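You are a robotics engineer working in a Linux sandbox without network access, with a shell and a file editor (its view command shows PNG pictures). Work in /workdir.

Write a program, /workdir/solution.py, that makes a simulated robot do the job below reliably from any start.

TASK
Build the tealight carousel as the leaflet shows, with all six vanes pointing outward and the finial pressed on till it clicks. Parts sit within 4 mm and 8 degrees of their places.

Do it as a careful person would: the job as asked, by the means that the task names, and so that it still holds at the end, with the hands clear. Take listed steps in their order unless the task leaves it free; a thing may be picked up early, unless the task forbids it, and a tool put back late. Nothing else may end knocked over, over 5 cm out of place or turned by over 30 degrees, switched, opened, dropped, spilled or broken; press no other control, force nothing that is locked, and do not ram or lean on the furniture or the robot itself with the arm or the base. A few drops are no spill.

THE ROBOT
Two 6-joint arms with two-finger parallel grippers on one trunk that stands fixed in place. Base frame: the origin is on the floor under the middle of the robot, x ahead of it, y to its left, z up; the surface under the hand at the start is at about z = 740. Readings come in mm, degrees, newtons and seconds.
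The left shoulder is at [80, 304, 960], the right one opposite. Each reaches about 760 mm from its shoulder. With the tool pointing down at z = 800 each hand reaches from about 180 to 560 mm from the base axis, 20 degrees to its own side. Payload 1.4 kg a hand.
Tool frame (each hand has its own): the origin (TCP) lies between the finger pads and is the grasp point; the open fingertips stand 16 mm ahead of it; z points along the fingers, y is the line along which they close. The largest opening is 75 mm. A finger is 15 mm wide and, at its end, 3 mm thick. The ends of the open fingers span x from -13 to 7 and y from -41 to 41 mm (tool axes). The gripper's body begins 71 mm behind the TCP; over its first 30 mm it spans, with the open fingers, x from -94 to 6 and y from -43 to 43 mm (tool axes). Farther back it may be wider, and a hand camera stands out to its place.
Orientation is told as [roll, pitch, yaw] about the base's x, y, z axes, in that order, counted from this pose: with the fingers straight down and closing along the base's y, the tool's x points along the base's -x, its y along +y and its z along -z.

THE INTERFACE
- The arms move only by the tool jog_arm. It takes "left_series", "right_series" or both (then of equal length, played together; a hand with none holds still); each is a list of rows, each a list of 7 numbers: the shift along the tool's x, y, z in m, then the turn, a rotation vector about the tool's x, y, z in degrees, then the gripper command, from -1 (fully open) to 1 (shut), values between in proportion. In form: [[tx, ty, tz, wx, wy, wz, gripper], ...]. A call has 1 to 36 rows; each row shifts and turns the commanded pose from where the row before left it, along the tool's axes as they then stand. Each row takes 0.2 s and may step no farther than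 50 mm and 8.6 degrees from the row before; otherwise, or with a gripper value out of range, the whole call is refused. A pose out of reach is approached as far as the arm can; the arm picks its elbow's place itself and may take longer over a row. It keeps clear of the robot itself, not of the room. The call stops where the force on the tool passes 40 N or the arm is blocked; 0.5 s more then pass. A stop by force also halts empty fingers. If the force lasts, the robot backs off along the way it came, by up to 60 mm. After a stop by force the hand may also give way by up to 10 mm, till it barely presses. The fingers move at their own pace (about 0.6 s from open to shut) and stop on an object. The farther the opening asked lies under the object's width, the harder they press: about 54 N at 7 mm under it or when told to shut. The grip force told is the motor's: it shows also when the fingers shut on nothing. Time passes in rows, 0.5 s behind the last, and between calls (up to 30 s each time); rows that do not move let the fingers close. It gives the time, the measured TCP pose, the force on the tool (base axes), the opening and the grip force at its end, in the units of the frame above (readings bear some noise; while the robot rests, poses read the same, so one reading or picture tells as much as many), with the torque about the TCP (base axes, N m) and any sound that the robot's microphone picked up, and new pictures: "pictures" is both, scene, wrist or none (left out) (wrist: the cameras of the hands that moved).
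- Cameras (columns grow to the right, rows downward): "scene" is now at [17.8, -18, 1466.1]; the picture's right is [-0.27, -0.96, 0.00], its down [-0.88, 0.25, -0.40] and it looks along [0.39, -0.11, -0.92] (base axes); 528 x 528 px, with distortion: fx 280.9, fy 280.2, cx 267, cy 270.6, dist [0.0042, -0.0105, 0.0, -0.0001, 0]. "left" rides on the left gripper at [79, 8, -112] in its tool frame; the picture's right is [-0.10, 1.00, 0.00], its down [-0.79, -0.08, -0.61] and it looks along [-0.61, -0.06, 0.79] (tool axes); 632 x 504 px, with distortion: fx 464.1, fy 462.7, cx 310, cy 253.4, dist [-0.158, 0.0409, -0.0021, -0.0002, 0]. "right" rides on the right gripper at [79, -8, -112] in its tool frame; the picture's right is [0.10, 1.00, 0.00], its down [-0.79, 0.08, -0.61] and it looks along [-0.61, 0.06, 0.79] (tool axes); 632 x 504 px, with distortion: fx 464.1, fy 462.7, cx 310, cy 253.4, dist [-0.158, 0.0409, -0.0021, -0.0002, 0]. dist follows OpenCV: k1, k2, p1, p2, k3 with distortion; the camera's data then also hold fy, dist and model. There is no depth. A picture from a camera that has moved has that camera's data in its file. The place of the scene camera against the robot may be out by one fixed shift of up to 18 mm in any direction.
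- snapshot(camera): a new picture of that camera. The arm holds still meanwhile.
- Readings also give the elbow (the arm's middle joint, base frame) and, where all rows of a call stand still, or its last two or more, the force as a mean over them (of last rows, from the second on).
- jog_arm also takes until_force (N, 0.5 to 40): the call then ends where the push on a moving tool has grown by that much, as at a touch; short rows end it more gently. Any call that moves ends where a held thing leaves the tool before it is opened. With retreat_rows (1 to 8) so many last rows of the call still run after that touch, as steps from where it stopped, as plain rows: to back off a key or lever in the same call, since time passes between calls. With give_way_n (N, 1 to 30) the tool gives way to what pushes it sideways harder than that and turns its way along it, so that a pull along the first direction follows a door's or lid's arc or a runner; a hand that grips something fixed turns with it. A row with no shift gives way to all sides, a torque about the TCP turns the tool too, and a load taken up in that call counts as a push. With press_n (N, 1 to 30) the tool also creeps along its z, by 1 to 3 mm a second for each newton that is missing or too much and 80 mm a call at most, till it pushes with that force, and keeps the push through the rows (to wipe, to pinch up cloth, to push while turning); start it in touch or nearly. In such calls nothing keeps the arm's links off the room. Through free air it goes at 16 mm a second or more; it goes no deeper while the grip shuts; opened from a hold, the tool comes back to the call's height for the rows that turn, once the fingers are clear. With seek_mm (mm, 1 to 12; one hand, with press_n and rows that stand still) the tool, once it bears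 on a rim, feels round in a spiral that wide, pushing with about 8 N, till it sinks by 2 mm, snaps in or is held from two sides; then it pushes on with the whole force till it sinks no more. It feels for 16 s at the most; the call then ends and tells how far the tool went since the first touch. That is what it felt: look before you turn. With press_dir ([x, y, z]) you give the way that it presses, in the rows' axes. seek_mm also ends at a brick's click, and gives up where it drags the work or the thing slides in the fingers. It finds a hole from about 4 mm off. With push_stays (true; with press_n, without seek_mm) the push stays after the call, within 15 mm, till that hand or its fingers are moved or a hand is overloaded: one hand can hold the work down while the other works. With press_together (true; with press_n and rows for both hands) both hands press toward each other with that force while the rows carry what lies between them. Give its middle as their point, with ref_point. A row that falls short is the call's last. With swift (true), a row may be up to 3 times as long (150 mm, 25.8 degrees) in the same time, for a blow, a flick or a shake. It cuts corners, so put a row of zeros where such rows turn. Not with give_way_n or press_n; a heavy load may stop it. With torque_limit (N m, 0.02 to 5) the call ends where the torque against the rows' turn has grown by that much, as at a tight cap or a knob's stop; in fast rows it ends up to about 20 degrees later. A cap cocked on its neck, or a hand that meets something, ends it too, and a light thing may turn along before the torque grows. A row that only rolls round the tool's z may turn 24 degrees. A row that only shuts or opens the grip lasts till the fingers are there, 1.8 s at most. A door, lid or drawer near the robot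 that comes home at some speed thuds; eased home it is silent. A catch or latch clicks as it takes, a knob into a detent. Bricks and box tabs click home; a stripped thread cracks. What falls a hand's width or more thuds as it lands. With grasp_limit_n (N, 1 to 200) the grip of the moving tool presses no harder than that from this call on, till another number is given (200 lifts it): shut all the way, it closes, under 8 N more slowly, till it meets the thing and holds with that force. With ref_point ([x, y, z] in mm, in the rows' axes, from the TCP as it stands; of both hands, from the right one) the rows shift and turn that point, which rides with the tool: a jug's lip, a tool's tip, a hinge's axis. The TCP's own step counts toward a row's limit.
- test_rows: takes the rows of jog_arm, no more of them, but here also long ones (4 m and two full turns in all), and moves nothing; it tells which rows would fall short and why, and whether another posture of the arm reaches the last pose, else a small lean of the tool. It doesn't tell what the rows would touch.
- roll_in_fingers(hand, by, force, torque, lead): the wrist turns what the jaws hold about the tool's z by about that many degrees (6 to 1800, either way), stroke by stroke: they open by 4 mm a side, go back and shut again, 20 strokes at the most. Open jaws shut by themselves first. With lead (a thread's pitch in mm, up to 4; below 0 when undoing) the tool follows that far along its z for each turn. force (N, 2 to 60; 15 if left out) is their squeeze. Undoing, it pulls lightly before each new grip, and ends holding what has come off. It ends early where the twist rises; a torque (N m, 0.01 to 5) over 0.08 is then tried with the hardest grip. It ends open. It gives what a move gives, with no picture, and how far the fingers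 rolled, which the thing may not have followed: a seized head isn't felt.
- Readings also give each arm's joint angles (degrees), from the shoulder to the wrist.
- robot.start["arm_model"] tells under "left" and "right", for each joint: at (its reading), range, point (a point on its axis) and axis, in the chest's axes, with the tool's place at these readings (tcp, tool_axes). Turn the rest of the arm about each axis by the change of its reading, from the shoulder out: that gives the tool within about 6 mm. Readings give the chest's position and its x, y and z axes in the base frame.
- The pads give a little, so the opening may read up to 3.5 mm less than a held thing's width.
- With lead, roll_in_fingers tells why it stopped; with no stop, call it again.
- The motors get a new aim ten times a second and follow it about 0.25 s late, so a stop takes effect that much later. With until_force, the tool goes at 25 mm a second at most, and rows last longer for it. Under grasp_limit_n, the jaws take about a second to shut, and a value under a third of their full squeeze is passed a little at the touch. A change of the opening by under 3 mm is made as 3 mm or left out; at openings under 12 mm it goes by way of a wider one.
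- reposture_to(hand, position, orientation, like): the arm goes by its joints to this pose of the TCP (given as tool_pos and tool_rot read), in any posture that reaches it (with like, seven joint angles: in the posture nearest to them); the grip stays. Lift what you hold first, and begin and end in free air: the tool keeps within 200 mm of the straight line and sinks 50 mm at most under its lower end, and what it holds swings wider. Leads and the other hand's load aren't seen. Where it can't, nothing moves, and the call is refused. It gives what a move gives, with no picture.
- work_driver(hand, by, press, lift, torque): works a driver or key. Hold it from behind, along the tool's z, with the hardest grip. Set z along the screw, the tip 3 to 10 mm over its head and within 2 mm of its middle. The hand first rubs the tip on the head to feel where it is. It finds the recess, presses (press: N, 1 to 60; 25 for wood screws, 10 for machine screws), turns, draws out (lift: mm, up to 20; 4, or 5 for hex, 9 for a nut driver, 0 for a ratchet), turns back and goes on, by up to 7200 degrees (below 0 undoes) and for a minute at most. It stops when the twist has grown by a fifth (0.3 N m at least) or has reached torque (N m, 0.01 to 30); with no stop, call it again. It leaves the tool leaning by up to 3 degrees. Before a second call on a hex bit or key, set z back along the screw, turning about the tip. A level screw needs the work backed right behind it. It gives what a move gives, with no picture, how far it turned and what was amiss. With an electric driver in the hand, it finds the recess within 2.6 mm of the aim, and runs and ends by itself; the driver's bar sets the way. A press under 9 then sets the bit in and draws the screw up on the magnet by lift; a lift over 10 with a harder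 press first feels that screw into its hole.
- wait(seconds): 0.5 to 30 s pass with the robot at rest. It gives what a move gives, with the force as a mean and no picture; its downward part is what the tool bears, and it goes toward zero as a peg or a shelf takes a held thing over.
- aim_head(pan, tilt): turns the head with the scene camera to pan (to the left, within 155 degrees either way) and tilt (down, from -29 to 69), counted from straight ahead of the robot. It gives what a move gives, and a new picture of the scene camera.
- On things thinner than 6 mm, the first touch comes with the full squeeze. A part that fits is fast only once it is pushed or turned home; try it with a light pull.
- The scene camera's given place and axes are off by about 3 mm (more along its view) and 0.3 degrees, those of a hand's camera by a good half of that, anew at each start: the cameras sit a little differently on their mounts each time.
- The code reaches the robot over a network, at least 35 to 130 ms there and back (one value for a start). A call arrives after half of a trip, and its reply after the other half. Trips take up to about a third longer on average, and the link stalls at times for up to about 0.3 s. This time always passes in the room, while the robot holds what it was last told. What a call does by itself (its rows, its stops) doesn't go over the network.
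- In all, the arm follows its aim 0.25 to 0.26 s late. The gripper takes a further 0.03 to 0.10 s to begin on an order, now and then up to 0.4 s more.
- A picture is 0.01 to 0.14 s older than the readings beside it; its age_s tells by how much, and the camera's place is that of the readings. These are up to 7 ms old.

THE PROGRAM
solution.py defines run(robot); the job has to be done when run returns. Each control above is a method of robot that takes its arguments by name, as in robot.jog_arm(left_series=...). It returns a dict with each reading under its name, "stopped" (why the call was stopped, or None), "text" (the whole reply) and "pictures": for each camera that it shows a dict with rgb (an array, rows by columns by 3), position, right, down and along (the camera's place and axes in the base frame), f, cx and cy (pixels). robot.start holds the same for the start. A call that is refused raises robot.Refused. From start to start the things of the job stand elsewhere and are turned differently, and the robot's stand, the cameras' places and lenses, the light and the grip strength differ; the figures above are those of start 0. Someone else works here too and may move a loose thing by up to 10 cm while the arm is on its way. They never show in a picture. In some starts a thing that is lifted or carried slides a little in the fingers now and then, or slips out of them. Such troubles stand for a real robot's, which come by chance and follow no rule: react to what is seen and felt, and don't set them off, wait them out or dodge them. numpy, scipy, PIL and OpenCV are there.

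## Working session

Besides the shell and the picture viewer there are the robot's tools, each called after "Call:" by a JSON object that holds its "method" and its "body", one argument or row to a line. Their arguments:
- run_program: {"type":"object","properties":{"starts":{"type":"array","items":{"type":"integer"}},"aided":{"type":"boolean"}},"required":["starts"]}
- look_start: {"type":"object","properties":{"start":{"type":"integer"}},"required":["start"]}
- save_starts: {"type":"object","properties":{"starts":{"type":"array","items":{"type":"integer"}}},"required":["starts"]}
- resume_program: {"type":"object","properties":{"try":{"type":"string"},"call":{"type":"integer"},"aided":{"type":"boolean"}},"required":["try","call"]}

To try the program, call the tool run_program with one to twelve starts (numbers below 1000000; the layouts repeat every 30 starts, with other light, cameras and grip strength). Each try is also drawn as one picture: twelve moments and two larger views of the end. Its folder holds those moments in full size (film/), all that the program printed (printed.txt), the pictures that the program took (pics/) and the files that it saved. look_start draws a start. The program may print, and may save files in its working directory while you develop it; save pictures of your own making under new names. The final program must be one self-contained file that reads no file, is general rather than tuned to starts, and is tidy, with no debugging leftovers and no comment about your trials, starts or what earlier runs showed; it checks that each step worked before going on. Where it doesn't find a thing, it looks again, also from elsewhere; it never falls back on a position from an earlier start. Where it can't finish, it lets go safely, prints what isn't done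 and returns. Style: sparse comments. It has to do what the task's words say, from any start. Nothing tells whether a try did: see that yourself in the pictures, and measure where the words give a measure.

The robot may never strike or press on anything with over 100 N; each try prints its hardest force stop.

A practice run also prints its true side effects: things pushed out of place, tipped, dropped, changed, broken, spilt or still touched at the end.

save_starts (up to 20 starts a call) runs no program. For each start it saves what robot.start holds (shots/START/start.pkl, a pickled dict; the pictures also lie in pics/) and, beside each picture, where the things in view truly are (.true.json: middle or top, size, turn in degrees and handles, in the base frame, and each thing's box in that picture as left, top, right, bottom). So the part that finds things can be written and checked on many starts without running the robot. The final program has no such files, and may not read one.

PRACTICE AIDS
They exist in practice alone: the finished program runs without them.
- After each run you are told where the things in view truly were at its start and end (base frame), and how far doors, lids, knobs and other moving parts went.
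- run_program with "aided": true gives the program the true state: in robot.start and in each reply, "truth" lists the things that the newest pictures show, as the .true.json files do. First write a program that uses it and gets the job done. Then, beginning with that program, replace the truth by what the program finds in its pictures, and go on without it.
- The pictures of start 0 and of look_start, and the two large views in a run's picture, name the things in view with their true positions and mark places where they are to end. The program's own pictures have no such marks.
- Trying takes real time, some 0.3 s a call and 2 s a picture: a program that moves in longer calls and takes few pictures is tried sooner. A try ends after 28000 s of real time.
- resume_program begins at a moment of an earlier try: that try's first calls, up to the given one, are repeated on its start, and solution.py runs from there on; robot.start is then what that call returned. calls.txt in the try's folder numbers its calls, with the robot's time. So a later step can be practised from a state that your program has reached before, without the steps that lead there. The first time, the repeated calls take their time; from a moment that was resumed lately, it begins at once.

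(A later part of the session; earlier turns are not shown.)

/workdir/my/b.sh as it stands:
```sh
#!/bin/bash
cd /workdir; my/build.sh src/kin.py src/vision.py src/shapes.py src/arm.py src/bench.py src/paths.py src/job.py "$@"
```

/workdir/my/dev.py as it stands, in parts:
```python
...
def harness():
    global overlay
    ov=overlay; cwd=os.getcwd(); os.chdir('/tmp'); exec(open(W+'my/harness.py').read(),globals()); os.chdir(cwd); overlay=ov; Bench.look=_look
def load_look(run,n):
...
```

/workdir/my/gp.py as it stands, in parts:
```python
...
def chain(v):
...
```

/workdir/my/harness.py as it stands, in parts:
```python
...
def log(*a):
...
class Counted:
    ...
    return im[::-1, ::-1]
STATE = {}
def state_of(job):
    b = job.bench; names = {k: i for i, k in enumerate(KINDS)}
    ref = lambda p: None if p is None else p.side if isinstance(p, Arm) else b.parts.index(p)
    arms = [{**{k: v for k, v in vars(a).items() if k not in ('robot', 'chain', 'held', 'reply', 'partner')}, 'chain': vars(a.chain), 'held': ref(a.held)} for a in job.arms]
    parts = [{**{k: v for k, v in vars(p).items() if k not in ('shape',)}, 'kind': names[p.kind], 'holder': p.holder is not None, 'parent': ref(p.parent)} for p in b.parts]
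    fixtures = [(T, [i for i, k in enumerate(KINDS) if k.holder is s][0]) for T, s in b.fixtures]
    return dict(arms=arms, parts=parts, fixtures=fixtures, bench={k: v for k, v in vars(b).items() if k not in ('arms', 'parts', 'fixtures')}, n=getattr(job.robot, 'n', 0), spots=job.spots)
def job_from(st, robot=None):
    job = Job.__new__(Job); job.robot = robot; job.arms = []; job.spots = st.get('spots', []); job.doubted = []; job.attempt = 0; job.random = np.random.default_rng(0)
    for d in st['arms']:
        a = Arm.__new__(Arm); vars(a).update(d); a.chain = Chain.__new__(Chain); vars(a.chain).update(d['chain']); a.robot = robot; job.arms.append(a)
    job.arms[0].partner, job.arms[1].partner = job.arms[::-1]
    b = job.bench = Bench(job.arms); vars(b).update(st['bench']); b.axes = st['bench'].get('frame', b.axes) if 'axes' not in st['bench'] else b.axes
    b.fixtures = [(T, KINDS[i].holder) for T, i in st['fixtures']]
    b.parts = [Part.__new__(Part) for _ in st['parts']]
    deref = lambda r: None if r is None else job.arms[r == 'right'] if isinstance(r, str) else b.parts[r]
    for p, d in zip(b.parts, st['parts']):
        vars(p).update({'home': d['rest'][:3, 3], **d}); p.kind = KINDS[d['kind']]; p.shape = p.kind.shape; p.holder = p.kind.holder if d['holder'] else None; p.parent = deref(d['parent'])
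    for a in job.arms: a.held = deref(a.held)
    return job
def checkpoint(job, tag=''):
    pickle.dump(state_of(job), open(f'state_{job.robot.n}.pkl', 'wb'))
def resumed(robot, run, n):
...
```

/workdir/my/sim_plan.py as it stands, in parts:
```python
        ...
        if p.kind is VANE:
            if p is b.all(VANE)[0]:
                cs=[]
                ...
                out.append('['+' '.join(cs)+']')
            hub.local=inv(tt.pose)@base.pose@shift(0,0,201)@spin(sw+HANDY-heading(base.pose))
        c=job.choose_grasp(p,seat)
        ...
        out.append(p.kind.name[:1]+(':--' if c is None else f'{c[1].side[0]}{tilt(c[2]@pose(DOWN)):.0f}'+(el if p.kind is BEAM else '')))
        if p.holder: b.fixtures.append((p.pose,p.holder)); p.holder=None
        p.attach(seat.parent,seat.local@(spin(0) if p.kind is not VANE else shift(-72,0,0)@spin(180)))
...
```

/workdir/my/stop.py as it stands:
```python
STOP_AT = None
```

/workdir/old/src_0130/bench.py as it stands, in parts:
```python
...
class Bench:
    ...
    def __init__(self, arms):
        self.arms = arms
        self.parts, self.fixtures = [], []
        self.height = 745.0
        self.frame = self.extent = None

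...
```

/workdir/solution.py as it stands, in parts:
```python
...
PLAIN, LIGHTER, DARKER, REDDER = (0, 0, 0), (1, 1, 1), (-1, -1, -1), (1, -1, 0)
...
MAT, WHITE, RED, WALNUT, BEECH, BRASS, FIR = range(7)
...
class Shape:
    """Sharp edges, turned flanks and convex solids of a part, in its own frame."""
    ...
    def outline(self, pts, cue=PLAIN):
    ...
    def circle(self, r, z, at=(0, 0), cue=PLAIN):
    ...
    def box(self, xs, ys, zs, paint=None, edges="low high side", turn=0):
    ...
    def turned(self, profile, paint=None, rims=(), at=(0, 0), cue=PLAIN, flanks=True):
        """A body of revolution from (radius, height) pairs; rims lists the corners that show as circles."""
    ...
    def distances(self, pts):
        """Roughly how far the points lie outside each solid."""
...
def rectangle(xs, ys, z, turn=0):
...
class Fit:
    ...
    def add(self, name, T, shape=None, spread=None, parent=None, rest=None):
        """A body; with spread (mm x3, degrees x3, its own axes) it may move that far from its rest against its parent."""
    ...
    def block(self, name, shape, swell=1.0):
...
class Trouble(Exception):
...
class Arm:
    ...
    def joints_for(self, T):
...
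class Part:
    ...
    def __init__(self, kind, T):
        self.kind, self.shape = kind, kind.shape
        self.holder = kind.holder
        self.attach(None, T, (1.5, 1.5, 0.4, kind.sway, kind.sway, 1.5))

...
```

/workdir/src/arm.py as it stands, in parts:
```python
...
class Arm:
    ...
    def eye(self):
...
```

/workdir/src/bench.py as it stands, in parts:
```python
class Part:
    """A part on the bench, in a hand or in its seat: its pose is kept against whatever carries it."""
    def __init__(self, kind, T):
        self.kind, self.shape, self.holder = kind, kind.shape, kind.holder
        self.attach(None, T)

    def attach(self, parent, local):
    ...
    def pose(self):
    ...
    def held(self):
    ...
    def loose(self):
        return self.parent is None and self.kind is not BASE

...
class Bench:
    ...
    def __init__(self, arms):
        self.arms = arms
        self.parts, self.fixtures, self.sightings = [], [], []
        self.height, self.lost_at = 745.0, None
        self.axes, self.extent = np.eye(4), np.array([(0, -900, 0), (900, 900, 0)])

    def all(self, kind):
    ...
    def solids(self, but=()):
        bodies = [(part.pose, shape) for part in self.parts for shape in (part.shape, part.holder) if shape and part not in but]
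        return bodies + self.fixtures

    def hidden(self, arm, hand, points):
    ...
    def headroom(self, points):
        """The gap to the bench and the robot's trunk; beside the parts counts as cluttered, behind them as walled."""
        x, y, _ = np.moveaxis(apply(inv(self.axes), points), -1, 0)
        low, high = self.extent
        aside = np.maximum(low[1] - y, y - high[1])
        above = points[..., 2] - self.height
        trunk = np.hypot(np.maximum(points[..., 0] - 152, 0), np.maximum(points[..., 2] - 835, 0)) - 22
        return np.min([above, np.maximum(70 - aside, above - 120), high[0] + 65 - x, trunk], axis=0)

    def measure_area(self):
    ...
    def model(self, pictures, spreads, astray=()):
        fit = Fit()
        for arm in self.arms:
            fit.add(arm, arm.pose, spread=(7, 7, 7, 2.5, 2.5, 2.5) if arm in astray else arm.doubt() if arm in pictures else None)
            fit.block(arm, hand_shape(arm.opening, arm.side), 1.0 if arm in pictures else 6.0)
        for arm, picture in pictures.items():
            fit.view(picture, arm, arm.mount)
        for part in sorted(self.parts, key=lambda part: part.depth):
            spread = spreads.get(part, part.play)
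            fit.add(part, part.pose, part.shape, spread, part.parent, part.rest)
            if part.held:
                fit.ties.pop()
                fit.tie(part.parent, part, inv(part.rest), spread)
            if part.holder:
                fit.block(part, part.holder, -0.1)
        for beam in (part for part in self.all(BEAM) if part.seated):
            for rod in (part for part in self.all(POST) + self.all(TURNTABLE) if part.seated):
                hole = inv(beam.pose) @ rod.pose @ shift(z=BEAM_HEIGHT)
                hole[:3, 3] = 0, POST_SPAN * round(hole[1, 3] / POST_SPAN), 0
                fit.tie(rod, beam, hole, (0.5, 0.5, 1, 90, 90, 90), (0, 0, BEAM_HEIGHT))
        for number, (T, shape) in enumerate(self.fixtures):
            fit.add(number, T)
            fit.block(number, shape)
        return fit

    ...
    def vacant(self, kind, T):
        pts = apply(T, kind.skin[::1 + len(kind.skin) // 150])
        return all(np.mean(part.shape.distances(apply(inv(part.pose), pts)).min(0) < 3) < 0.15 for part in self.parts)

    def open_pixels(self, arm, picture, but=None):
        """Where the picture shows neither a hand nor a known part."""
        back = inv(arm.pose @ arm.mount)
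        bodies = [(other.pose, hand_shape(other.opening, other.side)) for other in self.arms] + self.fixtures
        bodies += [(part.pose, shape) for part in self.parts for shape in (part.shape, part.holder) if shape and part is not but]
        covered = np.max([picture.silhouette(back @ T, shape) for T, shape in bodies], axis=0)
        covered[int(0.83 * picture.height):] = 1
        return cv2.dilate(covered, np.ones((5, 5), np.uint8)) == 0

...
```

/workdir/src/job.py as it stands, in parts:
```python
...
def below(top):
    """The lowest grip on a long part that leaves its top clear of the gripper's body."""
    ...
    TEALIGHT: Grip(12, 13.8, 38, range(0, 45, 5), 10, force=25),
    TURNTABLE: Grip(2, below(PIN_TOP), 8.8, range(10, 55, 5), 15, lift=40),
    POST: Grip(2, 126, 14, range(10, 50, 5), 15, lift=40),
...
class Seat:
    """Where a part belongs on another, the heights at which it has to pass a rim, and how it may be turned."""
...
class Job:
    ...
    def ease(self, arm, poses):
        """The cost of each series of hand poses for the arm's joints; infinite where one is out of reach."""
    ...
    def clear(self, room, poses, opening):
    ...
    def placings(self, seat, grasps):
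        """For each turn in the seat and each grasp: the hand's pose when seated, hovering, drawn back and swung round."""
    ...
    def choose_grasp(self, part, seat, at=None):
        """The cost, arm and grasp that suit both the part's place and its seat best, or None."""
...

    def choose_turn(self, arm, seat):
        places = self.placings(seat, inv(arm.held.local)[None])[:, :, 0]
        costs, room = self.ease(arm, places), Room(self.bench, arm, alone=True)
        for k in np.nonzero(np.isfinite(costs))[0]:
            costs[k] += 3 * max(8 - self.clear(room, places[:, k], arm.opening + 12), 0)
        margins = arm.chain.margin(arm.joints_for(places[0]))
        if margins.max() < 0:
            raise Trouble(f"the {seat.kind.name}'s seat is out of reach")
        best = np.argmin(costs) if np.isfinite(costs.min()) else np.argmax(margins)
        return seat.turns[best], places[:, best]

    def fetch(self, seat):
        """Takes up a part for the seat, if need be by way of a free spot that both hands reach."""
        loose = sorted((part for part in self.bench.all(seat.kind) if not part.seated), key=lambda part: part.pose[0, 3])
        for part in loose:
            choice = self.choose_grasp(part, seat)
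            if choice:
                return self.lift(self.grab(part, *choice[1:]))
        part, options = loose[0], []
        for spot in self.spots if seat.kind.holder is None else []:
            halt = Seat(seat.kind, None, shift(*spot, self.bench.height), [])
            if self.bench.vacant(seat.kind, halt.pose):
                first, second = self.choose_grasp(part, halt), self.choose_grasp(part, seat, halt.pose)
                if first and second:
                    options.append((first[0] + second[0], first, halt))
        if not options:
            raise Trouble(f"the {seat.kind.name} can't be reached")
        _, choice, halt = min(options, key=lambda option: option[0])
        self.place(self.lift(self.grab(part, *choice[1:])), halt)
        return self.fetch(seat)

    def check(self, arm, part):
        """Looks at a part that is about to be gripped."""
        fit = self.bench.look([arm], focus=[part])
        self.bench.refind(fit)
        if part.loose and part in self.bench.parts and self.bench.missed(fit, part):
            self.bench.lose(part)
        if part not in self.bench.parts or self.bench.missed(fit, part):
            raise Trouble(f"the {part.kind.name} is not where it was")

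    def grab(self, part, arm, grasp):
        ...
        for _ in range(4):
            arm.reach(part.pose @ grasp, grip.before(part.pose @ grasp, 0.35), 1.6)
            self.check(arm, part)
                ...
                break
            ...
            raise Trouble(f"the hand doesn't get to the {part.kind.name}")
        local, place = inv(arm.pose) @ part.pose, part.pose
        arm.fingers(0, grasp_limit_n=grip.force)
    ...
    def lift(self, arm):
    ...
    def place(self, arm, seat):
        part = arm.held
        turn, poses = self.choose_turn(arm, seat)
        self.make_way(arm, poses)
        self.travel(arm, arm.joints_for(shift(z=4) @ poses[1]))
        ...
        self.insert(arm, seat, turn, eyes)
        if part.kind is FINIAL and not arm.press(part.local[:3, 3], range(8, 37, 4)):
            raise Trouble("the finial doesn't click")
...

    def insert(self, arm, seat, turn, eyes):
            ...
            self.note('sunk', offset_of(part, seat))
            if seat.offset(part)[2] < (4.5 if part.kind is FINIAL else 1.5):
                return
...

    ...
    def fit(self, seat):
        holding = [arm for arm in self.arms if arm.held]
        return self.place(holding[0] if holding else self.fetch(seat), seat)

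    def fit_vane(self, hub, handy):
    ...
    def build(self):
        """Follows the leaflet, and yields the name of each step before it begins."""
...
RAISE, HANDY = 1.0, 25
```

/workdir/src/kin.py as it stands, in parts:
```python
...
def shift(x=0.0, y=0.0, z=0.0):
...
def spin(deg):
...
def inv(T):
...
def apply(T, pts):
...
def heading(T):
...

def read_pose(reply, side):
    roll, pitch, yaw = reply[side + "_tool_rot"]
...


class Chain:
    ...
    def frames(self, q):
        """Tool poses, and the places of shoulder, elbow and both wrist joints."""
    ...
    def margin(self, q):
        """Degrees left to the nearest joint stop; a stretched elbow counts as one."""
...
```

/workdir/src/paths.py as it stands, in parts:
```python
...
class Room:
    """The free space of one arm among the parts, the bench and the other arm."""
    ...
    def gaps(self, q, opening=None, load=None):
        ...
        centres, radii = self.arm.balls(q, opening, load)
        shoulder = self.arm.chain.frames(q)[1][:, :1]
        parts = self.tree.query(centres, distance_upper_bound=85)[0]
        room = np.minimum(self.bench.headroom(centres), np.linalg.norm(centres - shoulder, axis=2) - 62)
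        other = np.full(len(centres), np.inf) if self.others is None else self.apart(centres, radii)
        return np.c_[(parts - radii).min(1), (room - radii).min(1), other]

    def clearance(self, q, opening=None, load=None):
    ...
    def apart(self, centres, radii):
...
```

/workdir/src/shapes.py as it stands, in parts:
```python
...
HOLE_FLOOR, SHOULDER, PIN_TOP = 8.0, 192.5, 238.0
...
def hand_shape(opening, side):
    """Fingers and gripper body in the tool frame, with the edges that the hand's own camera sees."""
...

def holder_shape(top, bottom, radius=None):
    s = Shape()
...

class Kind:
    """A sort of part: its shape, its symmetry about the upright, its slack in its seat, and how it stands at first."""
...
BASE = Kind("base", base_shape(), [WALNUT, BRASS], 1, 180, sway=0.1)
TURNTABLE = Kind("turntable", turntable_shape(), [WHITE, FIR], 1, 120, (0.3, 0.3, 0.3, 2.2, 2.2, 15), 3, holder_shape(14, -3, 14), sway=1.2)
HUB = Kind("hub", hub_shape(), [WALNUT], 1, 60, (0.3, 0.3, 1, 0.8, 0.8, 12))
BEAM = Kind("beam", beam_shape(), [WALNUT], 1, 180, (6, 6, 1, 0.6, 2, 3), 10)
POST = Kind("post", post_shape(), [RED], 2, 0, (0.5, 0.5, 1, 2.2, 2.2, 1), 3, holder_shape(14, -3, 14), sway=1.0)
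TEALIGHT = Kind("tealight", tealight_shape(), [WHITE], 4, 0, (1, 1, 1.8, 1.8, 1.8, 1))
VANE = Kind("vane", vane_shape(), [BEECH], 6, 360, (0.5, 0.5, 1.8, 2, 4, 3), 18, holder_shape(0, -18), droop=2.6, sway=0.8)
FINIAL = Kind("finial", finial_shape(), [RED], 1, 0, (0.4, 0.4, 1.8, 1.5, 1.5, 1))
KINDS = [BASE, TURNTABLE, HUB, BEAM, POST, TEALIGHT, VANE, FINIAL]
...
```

```bash
cd /workdir; python3 - <<'E'
def sub(path, a, b, n=1):
    s=open(path).read(); assert s.count(a)>=1, (path,a); open(path,'w').write(s.replace(a,b) if n==0 else s.replace(a,b,n))
S='src/shapes.py'; B='src/bench.py'; J='src/job.py'; P='src/paths.py'
s=open(S).read(); a=s.index('def holder_shape'); b=s.index('class Kind')
s=s[:a]+'''def cup_shape(radius, bore):
    s = Shape(1.0)
    s.turned([(radius, -3), (radius, 13.9)], BEECH, (0, 1))
    s.circle(bore, 13.9, cue=DARKER)
    return s


def stand_shape():
    s = Shape(1.0)
    s.box((-12.1, 12.1), (-12.1, 12.1), (-18, 0), BEECH)
    s.outline(rectangle((-4.25, 4.25), (-4.25, 4.25), 0), DARKER)
    return s


def holder_kind(shape):
    return Kind("holder", shape, [BEECH], 0, 0)


'''+s[b:]
s=s.replace('3, holder_shape(14, -3, 14), sway=1.2)','3,\n                 holder_kind(cup_shape(18, 3.1)), sway=1.2)').replace('holder_shape(14, -3, 14), sway=1.0','holder_kind(cup_shape(14, 4.2)), sway=1.0').replace('holder_shape(0, -18)','holder_kind(stand_shape())')
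open(S,'w').write(s)
sub(B,'self.kind, self.shape, self.holder = kind, kind.shape, kind.holder','self.kind, self.shape = kind, kind.shape\n        self.holder = kind.holder and kind.holder.shape')
sub(B,'return self.parent is None and self.kind is not BASE','return self.parent is None and self.kind.slack is not None')
sub(B,'self.parts, self.fixtures, self.sightings = [], [], []','self.parts, self.sightings = [], []')
sub(B,'''        bodies = [(part.pose, shape) for part in self.parts for shape in (part.shape, part.holder) if shape and part not in but]
        return bodies + self.fixtures
''','''        return [(part.pose, shape) for part in self.parts for shape in (part.shape, part.holder) if shape and part not in but]
''')
sub(B,'''        for number, (T, shape) in enumerate(self.fixtures):
            fit.add(number, T)
            fit.block(number, shape)
''','')
sub(B,'''        bodies = [(other.pose, hand_shape(other.opening, other.side)) for other in self.arms] + self.fixtures
        bodies += [(part.pose, shape) for part in self.parts for shape in (part.shape, part.holder) if shape and part is not but]
''','''        bodies = self.solids([but]) + [(other.pose, hand_shape(other.opening, other.side)) for other in self.arms]
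''')
sub(B,'''        trunk = np.hypot(np.maximum(points[..., 0] - 152, 0), np.maximum(points[..., 2] - 835, 0)) - 22
        return np.min([above, np.maximum(70 - aside, above - 120), high[0] + 65 - x, trunk], axis=0)
''','''        return np.min([above, np.maximum(70 - aside, above - 120), high[0] + 65 - x, trunk_gap(points) - 6], axis=0)
''')
sub('src/kin.py','''def read_pose(''','''def trunk_gap(points):
    return np.hypot(np.maximum(points[..., 0] - 152, 0), np.maximum(points[..., 2] - 835, 0))


def read_pose(''')
sub(P,'''        shoulder = self.arm.chain.frames(q)[1][:, :1]
        parts = self.tree.query(centres, distance_upper_bound=85)[0]
        room = np.minimum(self.bench.headroom(centres), np.linalg.norm(centres - shoulder, axis=2) - 62)
        other = np.full(len(centres), np.inf) if self.others is None else self.apart(centres, radii)
        return np.c_[(parts - radii).min(1), (room - radii).min(1), other]
''','''        hands, joints = self.arm.chain.frames(q)
        parts = self.tree.query(centres, distance_upper_bound=85)[0] - radii
        room = np.minimum(self.bench.headroom(centres), np.linalg.norm(centres - joints[:, :1], axis=2) - 62) - radii
        camera = trunk_gap((hands @ self.arm.mount)[:, :3, 3]) - 50
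        other = np.full(len(centres), np.inf) if self.others is None else self.apart(centres, radii)
        return np.c_[parts.min(1), np.minimum(room.min(1), camera), other]
''')
sub(J,'below(PIN_TOP), 8.8, range(10, 55, 5)','below(PIN_TOP), 8.8, range(10, 65, 5)')
s=open(J).read(); a=s.index('    def choose_turn'); b=s.index('    def check(')
s=s[:a]+'''    def choose_turn(self, arm, seat):
        """The cost, turn in the seat and hand poses that suit the held part best, or None."""
        places = self.placings(seat, inv(arm.held.local)[None])[:, :, 0]
        costs, room = np.minimum(self.ease(arm, places), 100), Room(self.bench, arm, alone=True)
        margins = arm.chain.margin(arm.joints_for(places).reshape(len(places), -1, 6)).min(0)
        options = []
        for k in np.nonzero(margins > -2)[0]:
            gap = self.clear(room, places[:, k], arm.opening + 12)
            if gap > -6:
                options.append((costs[k] + 3 * max(8 - gap, 0) + 5 * max(4 - margins[k], 0), seat.turns[k], places[:, k]))
        return min(options, key=lambda option: option[0], default=None)

    def halts(self, seat):
        """Free places on the bench where a part for the seat can be set down and gripped anew."""
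        kind, bench, turns = seat.kind, self.bench, [heading(turn) for turn in seat.turns]
        if kind.holder:
            taken = [part.pose[:2, 3] for part in bench.all(kind) if part.loose]
            free = [holder for holder in bench.all(kind.holder) if all(math.dist(holder.pose[:2, 3], at) > 10 for at in taken)]
            return [Seat(kind, holder, np.eye(4), [15.6 if kind is VANE else 14], turns) for holder in free]
        level = [spot for spot in self.spots if abs(spot[2, 3] - bench.height - kind.standing[2, 3]) < 4]
        return [Seat(kind, None, spot, [], turns) for spot in level if bench.vacant(kind, spot)]

    def detour(self, part, seat):
        """Sets a part down where it can be gripped in a way that suits the seat; tells if there is such a place."""
        options = []
        for halt in self.halts(seat):
            first = self.choose_turn(part.parent, halt) if part.held else self.choose_grasp(part, halt)
            second = first and self.choose_grasp(part, seat, halt.pose)
            if second:
                options.append((first[0] + second[0], first, halt))
        if options:
            _, first, halt = min(options, key=lambda option: option[0])
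            self.place(part.parent if part.held else self.lift(self.grab(part, *first[1:])), halt)
            part.attach(None, part.pose)
        return bool(options)

    def fetch(self, seat):
        """Has a part ready in a hand for the seat, and returns that arm."""
        for arm in self.arms:
            if arm.held and not ((self.attempt == 3 or not self.choose_turn(arm, seat)) and self.detour(arm.held, seat)):
                return arm
        for _ in range(2):
            loose = sorted((part for part in self.bench.all(seat.kind) if part.loose), key=lambda part: part.pose[0, 3])
            for part in loose:
                choice = self.choose_grasp(part, seat)
                if choice:
                    return self.lift(self.grab(part, *choice[1:]))
            if not any(self.detour(part, seat) for part in loose):
                break
        raise Trouble(f"the {seat.kind.name} can't be reached")

'''+s[b:]
open(J,'w').write(s)
sub(J,'''        if part.holder:
            self.bench.fixtures.append((place, part.holder))
            part.holder = None
        elif part.loose and part.kind in (TEALIGHT, HUB):
            self.spots.append(place[:2, 3])
''','''        if part.holder:
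            part.holder = None
            self.bench.parts.append(Part(part.kind.holder, place))
        elif part.loose and not part.kind.holder:
            self.spots.append(place)
''')
sub(J,"local, place = inv(arm.pose) @ part.pose, part.pose","local, place = inv(arm.pose) @ part.pose, shift(*part.pose[:3, 3]) @ spin(heading(part.pose))")
sub(J,'''        part = arm.held
        turn, poses = self.choose_turn(arm, seat)
''','''        part, choice = arm.held, self.choose_turn(arm, seat)
        if not choice:
            raise Trouble(f"the {part.kind.name}'s seat is out of reach")
        _, turn, poses = choice
''')
sub(J,'''        if part.kind is FINIAL and not arm.press''','''        if part.kind is FINIAL and seat.parent and not arm.press''')
sub(J,'''        holding = [arm for arm in self.arms if arm.held]
        return self.place(holding[0] if holding else self.fetch(seat), seat)
''','''        return self.place(self.fetch(seat), seat)
''')
sub(J,"(4.5 if part.kind is FINIAL else 1.5)","(4.5 if part.kind is FINIAL and seat.parent else 1.5)")
sub(B,'''        return all(np.mean(part.shape.distances(apply(inv(part.pose), pts)).min(0) < 3) < 0.15 for part in self.parts)''',
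'''        others = [part for part in self.parts if part.kind is not kind.holder]
        return all(np.mean(part.shape.distances(apply(inv(part.pose), pts)).min(0) < 3) < 0.15 for part in others)''')
H='my/harness.py'
sub(H,"names = {k: i for i, k in enumerate(KINDS)}","names = {k: i for i, k in enumerate(ALL)}")
sub(H,"STATE = {}\n","STATE = {}\nALL = KINDS + [TURNTABLE.holder, POST.holder, VANE.holder]\n")
sub(H,"    fixtures = [(T, [i for i, k in enumerate(KINDS) if k.holder is s][0]) for T, s in b.fixtures]\n","    fixtures = []\n")
sub(H,"    b.fixtures = [(T, KINDS[i].holder) for T, i in st['fixtures']]\n","    job.spots = [s if np.ndim(s) == 2 else shift(*s, b.height) for s in job.spots]\n")
sub(H,"p.kind = KINDS[d['kind']]; p.shape = p.kind.shape; p.holder = p.kind.holder if","p.kind = ALL[d['kind']]; p.shape = p.kind.shape; p.holder = p.kind.holder.shape if")
sub(H,"    for a in job.arms: a.held = deref(a.held)\n","    for a in job.arms: a.held = deref(a.held)\n    b.parts += [Part(KINDS[i].holder, shift(*T[:3, 3]) @ spin(heading(T))) for T, i in st['fixtures']]\n")
sub('my/sim_plan.py',"if p.holder: b.fixtures.append((p.pose,p.holder)); p.holder=None","if p.holder: b.parts.append(Part(p.kind.holder,p.pose)); p.holder=None")
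s=open('my/sim_plan.py').read(); a=s.index("            if p is b.all(VANE)[0]:"); b=s.index("            hub.local=inv(tt.pose)@base.pose@shift(0,0,201)@spin(sw+HANDY"); open('my/sim_plan.py','w').write(s[:a]+s[b:])
E
cat > my/full.py <<'E'
def run(robot):
    t0 = time.time(); s = int(os.getcwd().split('start')[-1].split('_')[0])
    if s in RESUME: job = STATE['job'] = resumed(robot, *RESUME[s])
    else: job = STATE['job'] = Job(Counted(robot))
    try:
        for step in job.build():
            log('STEP', step, job.robot.n, f'real {time.time() - t0:.0f} cpu {time.process_time():.0f}')
            if step == STOP_AT: break
        print('done', job.robot.n, f'real {time.time() - t0:.0f} cpu {time.process_time():.0f}')
    except Trouble as t:
        print('FAILED', step, t); log('FAILED', step, t)
E
printf "STOP_AT = None\nRESUME = {50: ('018_start50', 365)}\n" > my/stop.py; my/b.sh my/harness.py my/stop.py my/full.py; python3 -c "import ast;ast.parse(open('solution.py').read())"; python3 my/sim_plan.py 4 19 20 24 7; ls runs/018_start50/state_*; python3 my/relook.py 018_start50 526 586 604 608 674
```

```text
4 [ 464 -127] tr10 tr25 tr10 tr20 tl45 pr30 pl30 br22e81 hr35 vr25 vr25 vr25 vr30 vr30 vr30 f:--
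19 [470 -43] tr20 tl25 tl20 tl10 tl35 pl40 pl20 br18e60 hl40 v:-- v:-- v:-- vr40 vr40 vr40 fl45
20 [ 411 -176] tr10 tr25 tr10 tr10 tr45 pr20 pr30 br15e75 hr25 v:-- v:-- v:-- vr25 vr25 vr25 fr40
24 [ 517 -179] tr20 tr25 tr10 tr20 tr60 pr30 pr40 br25e67 hr35 vr35 vr40 vr40 vr40 vr40 vr40 f:--
7 [ 460 -205] tr10 tr10 tr10 tr10 tr45 pr20 pr30 br22e67 hr30 vr20 vr20 vr20 vr25 vr25 vr25 fr45
runs/018_start50/state_118.pkl
runs/018_start50/state_151.pkl
runs/018_start50/state_178.pkl
runs/018_start50/state_212.pkl
runs/018_start50/state_249.pkl
runs/018_start50/state_25.pkl
runs/018_start50/state_282.pkl
runs/018_start50/state_328.pkl
runs/018_start50/state_365.pkl
runs/018_start50/state_395.pkl
runs/018_start50/state_432.pkl
runs/018_start50/state_471.pkl
runs/018_start50/state_518.pkl
runs/018_start50/state_582.pkl
runs/018_start50/state_604.pkl
runs/018_start50/state_608.pkl
runs/018_start50/state_612.pkl
runs/018_start50/state_633.pkl
runs/018_start50/state_65.pkl
runs/018_start50/state_651.pkl
runs/018_start50/state_674.pkl
runs/018_start50/state_711.pkl
runs/018_start50/state_754.pkl
runs/018_start50/state_799.pkl
runs/018_start50/state_81.pkl
runs/018_start50/state_847.pkl
runs/018_start50/state_87.pkl
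526 l 0.76/1175 [-0.   0.8  0.6  0.2 -0.  -0.4] r 0.76/1200 [ 7.9 -7.6 -4.2 -0.3 -3.1 -0.2] hub 0.92/889/0.90 turntable 0.67/49/0.56 13.2sTraceback (most recent call last):
  File "/workdir/my/relook.py", line 4, in <module>
    job,k=load_look(run,int(n)); b=job.bench; before={a:a.pose for a in job.arms}; t0=time.time(); fit=b.look(**k)
          ~~~~~~~~~^^^^^^^^^^^^
  File "<string>", line 91, in load_look
FileNotFoundError: [Errno 2] No such file or directory: '/workdir/runs/018_start50/look_586.pkl'
```

```bash
cd /workdir; printf "STOP_AT = None\nRESUME = {50: ('018_start50', 365), 7: ('018_start7', 333), 49: ('018_start49', 347), 13: ('018_start13', 386)}\n" > my/stop.py; my/b.sh my/harness.py my/stop.py my/full.py; ls runs/018_start7/state_333.pkl
```

```text
runs/018_start7/state_333.pkl
```

Call:
{"method": "resume_program", "body": {
  "try": "018_start7",
  "call": 333,
  "aided": true
}}

```text
start 7: the program ran to its end; ended at 1546 s after 275 calls; force stops 0; side effects: none; picture: runs/026_start7/film.png
truly, at the start (base frame, mm): carousel base middle [460.0, -205.0, 763.0], turned -90.0 degrees; tree turntable middle [480.0, 125.0, 871.0], turned -90.0 degrees; tealight middle [320.0, -40.0, 757.0], turned -90.0 degrees; tealight middle [320.0, 32.0, 757.0], turned -90.0 degrees; tealight middle [392.0, -40.0, 757.0], turned -90.0 degrees; tealight middle [392.0, 32.0, 757.0], turned -90.0 degrees; turned post middle [325.0, 105.0, 836.0], turned -90.0 degrees; turned post middle [325.0, 165.0, 836.0], turned -90.0 degrees; top beam middle [585.0, -465.0, 765.0], turned -90.0 degrees; spoked hub middle [510.0, -10.0, 767.0], turned -80.0 degrees; fan vane middle [346.0, -385.0, 769.0], turned 0.0 degrees; fan vane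 middle [346.0, -465.0, 769.0], turned 0.0 degrees; fan vane middle [346.0, -545.0, 769.0], turned 0.0 degrees; fan vane middle [471.0, -385.0, 769.0], turned 0.0 degrees; fan vane middle [471.0, -465.0, 769.0], turned 0.0 degrees; fan vane middle [471.0, -545.0, 769.0], turned 0.0 degrees
truly, at the end (base frame, mm): carousel base middle [460.0, -205.0, 763.0], turned -90.0 degrees; tree turntable middle [460.0, -205.0, 876.0], turned -156.0 degrees; tealight middle [527.0, -262.0, 779.0], turned -152.0 degrees; tealight middle [525.0, -148.0, 779.0], turned -93.0 degrees; tealight middle [394.0, -149.0, 779.0], turned -118.0 degrees; tealight middle [395.0, -262.0, 779.0], turned -126.0 degrees; turned post middle [460.0, -285.0, 841.0], turned -145.0 degrees; turned post middle [460.0, -125.0, 841.0], turned -128.0 degrees; top beam middle [460.0, -205.0, 917.0], turned -90.0 degrees; spoked hub middle [461.0, -205.0, 967.0], turned -30.0 degrees; fan vane middle [461.0, -278.0, 967.0], turned -90.0 degrees; fan vane middle [524.0, -241.0, 967.0], turned -30.0 degrees; fan vane middle [460.0, -133.0, 967.0], turned 90.0 degrees; fan vane middle [397.0, -170.0, 967.0], turned 150.0 degrees; fan vane middle [398.0, -242.0, 967.0], turned -150.0 degrees; fan vane middle [523.0, -169.0, 967.0], turned 30.0 degrees
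done 608 real 754 cpu 243
```

View /workdir/runs/026_start7/film.png

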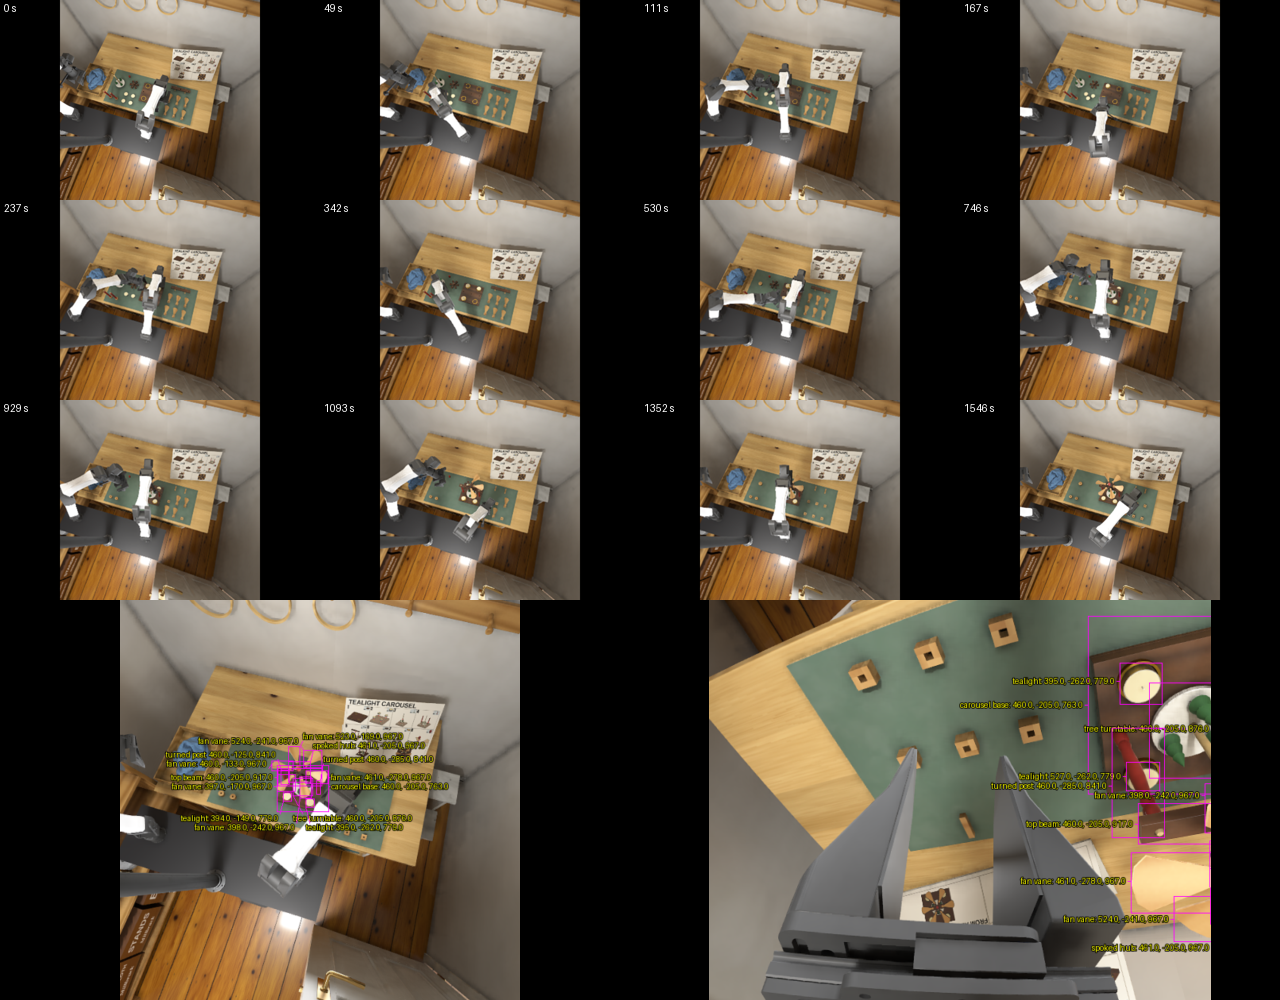

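```bash
cd /workdir; grep -E "GRASP|STEER|END|TROUBLE|seen|press|sunk" runs/026_start7/out.txt | cut -c1-215
```

```text
 GRASP vane right 20.0 0.94 [333 t=0]
    seen 15.6 off [-1.83 -0.29 15.61] tilt [-2.36  0.12] yaw 0.4 [ 0.   0.  15.6] 
    seen 15.6 off [ 0.12  0.27 12.44] tilt [-0.16  0.09] yaw -0.3 [ 0.   0.  15.6] 
    sunk off [ 0.76 -0.23  0.06] tilt [-0.01  0.25] yaw -0.2 
 STEER [0.11 0.68 0.  ] -44.43 off [ 0.76 -0.23  0.06] tilt [-0.01  0.25] yaw -0.2 beam [ 460. -206.] -90.0 hub [ 460. -206.] -97.0 turn [ 460. -206.] -150.0 
 STEER [ 0.26 -0.94  0.  ] -1.59 off [0.05 0.03 2.13] tilt [-3.09  0.95] yaw -1.1 beam [ 460. -205.] -90.0 hub [ 460. -204.] -140.0 turn [ 460. -205.] -150.0 
 END off [ 0.24 -0.21 -0.29] tilt [ 2.57 -0.05] yaw -0.1 (np.float64(0.8333333333333334), np.int64(264)) beam [ 460. -206.] -90.0 hub [ 460. -205.] -140.0 turn [ 460. -205.] -150.0 [372 t=880]
 GRASP vane right 30.0 0.72 [372 t=880]
    seen 15.6 off [ 0.53  0.03 11.65] tilt [-0.19  0.42] yaw -0.1 [ 0.   0.  15.6] 
    sunk off [ 0.35  0.13 -0.37] tilt [-1.69  0.41] yaw 0.2 
 STEER [-2.24 -0.24  0.  ] -61.67 off [ 0.35  0.13 -0.37] tilt [-1.69  0.41] yaw 0.2 beam [ 461. -206.] -90.0 hub [ 462. -205.] -140.0 turn [ 461. -205.] -150.0 
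 STEER [-0.88 -0.63 -0.  ] -1.47 off [-0.22  0.28  2.5 ] tilt [-3.65  2.48] yaw -0.5 beam [ 460. -206.] -90.0 hub [ 460. -205.] 160.0 turn [ 460. -205.] -151.0 
 END off [ 0.45  0.09 -0.02] tilt [2.73 0.49] yaw 0.1 (np.float64(0.7729083665338645), np.int64(251)) beam [ 460. -206.] -90.0 hub [ 460. -205.] 160.0 turn [ 460. -205.] -151.0 [405 t=972]
 GRASP vane right 30.0 -0.26 [405 t=972]
    seen 15.6 off [ 0.16 -0.18 11.93] tilt [0.06 0.45] yaw 0.2 [ 0.   0.  15.6] 
    sunk off [ 0.5  -0.24 -0.39] tilt [-0.69  0.32] yaw 0.5 
 STEER [-0.82  0.47  0.  ] -61.31 off [ 0.5  -0.24 -0.39] tilt [-0.69  0.32] yaw 0.5 beam [ 460. -206.] -90.0 hub [ 461. -205.] 159.0 turn [ 461. -205.] -151.0 
 STEER [-1.14  0.52 -0.  ] -2.1 off [-0.05  0.38  2.9 ] tilt [-2.94  3.18] yaw -0.9 beam [ 460. -206.] -90.0 hub [ 461. -206.] 100.0 turn [ 460. -206.] -152.0 
 STEER [ 0.09 -0.39  0.  ] 0.91 off [-0.11  0.45  1.68] tilt [-3.57  3.8 ] yaw 0.3 beam [ 460. -206.] -90.0 hub [ 460. -205.] 97.0 turn [ 460. -205.] -152.0 
 END off [0.44 0.33 0.17] tilt [2.97 0.86] yaw -0.0 (np.float64(0.8378378378378378), np.int64(259)) beam [ 460. -206.] -90.0 hub [ 460. -205.] 97.0 turn [ 460. -205.] -152.0 [442 t=1067]
 GRASP vane right 20.0 0.67 [442 t=1067]
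    seen 15.6 off [ 0.27 -0.33 12.01] tilt [0.07 0.24] yaw -0.1 [ 0.   0.  15.6] 
    sunk off [-0.07 -0.4  -0.17] tilt [-2.1  0.4] yaw -0.1 
 STEER [-1.88 -0.16 -0.  ] -59.15 off [-0.07 -0.4  -0.17] tilt [-2.1  0.4] yaw -0.1 beam [ 461. -206.] -90.0 hub [ 462. -205.] 97.0 turn [ 461. -205.] -152.0 
 STEER [-1.8   0.09 -0.  ] -0.32 off [-0.4   0.12  3.38] tilt [-4.68  2.54] yaw -0.3 beam [ 461. -206.] -90.0 hub [ 462. -207.] 39.0 turn [ 461. -206.] -154.0 
 END off [ 0.2   0.01 -0.27] tilt [2.61 0.45] yaw 0.0 (np.float64(0.793233082706767), np.int64(266)) beam [ 460. -206.] -90.0 hub [ 460. -205.] 39.0 turn [ 460. -205.] -154.0 [474 t=1149]
 GRASP vane right 20.0 0.2 [474 t=1149]
    seen 15.6 off [-0.11 -0.32 11.06] tilt [0.11 0.2 ] yaw -0.0 [ 0.   0.  15.6] 
    sunk off [-0.18 -0.32 -0.18] tilt [-1.01  0.26] yaw 0.7 
 STEER [-1.35 -0.06  0.  ] -59.93 off [-0.18 -0.32 -0.18] tilt [-1.01  0.26] yaw 0.7 beam [ 460. -206.] -90.0 hub [ 461. -205.] 38.0 turn [ 461. -205.] -154.0 
 STEER [-1.34 -0.45 -0.  ] -2.63 off [-0.32  0.06  3.45] tilt [-3.14  1.47] yaw -1.1 beam [ 460. -206.] -90.0 hub [ 461. -205.] -19.0 turn [ 461. -205.] -154.0 
 STEER [ 0.24 -1.1   0.  ] -0.89 off [-0.28  0.18  3.47] tilt [-2.75  1.77] yaw -1.8 beam [ 460. -205.] -90.0 hub [ 459. -204.] -21.0 turn [ 460. -204.] -155.0 
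 END off [ 0.23 -0.19 -0.21] tilt [2.65 0.13] yaw -0.1 (np.float64(0.8022388059701493), np.int64(268)) beam [ 460. -205.] -90.0 hub [ 460. -205.] -21.0 turn [ 460. -205.] -155.0 [509 t=1229]
 GRASP vane right 30.0 1.6 [509 t=1229]
    seen 15.6 off [ 0.33 -0.33 10.72] tilt [-0.1   0.27] yaw 0.1 [ 0.   0.  15.6] 
    sunk off [ 0.29 -0.14  0.62] tilt [0.02 0.38] yaw 0.1 
 STEER [-0.74 -0.35  0.  ] -8.82 off [ 0.29 -0.14  0.62] tilt [0.02 0.38] yaw 0.1 beam [ 460. -205.] -90.0 hub [ 460. -205.] -21.0 turn [ 460. -205.] -155.0 
 STEER [-1.82  0.94 -0.  ] -2.56 off [ 0.3  -0.05  0.5 ] tilt [-0.51  1.06] yaw -2.3 beam [ 460. -205.] -90.0 hub [ 462. -206.] -27.0 turn [ 461. -206.] -155.0 
 STEER [-0.96 -0.02 -0.  ] -1.46 off [ 0.28 -0.05  1.05] tilt [-0.83  0.9 ] yaw -3.4 beam [ 460. -205.] -90.0 hub [ 461. -206.] -28.0 turn [ 461. -205.] -155.0 
 END off [ 0.23 -0.34 -0.13] tilt [2.58 0.49] yaw -0.1 (np.float64(0.8968253968253969), np.int64(252)) beam [ 460. -205.] -90.0 hub [ 461. -205.] -29.0 turn [ 460. -205.] -155.0 [544 t=1311]
 GRASP finial right 40.0 27.1 [544 t=1311]
    seen 12 off [ 0.42  0.41 10.8 ] tilt [-0.13  1.13] yaw -110.1 [ 0.  0. 12.] 
    seen 12 off [ 0.38 -0.83 10.84] tilt [-0.53  2.15] yaw -110.3 [ 0.  0. 12.] 
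    seen 12 off [-0.94 -1.21 10.85] tilt [-0.28  0.67] yaw -110.0 [ 0.  0. 12.] 
    seen 12 off [0.61 1.08 6.06] tilt [ 0.1  -0.45] yaw -110.0 [ 0.  0. 12.] 
    sunk off [0.5  0.67 1.66] tilt [-0.61  2.13] yaw -110.0 
      press 8 [ 0.3 -0.1  8.7] [-0.03  0.07  0.15  0.38  0.07 -0.01]
      press 12 [ 0.  -0.7 11.6] [ 0.06  0.14  0.26  0.7   0.19 -0.08]
      press 16 [-1.   0.1 15.5] [ 0.04  0.22  0.37  1.12  0.26 -0.09]
 STEER [-4.74 -1.22  0.  ] -1.31 off [-0.47  2.77  0.01] tilt [-0.38  1.66] yaw -110.1 beam [ 461. -205.] -90.0 hub [ 463. -205.] -29.0 turn [ 462. -205.] -155.0 
 STEER [1.96 0.46 0.  ] -0.14 off [0.26 0.81 0.43] tilt [-0.31  0.95] yaw -110.2 beam [ 459. -205.] -90.0 hub [ 457. -206.] -30.0 turn [ 459. -205.] -156.0 
 STEER [-0.28 -0.22  0.  ] -0.26 off [0.28 0.81 0.51] tilt [-0.53  1.56] yaw -110.3 beam [ 460. -205.] -90.0 hub [ 460. -205.] -30.0 turn [ 460. -205.] -156.0 
 END off [0.06 0.07 0.43] tilt [0.38 0.5 ] yaw -110.0 (np.float64(0.6587301587301587), np.int64(126)) beam [ 460. -205.] -90.0 hub [ 461. -205.] -30.0 turn [ 460. -205.] -156.0 [606 t=1527]
```

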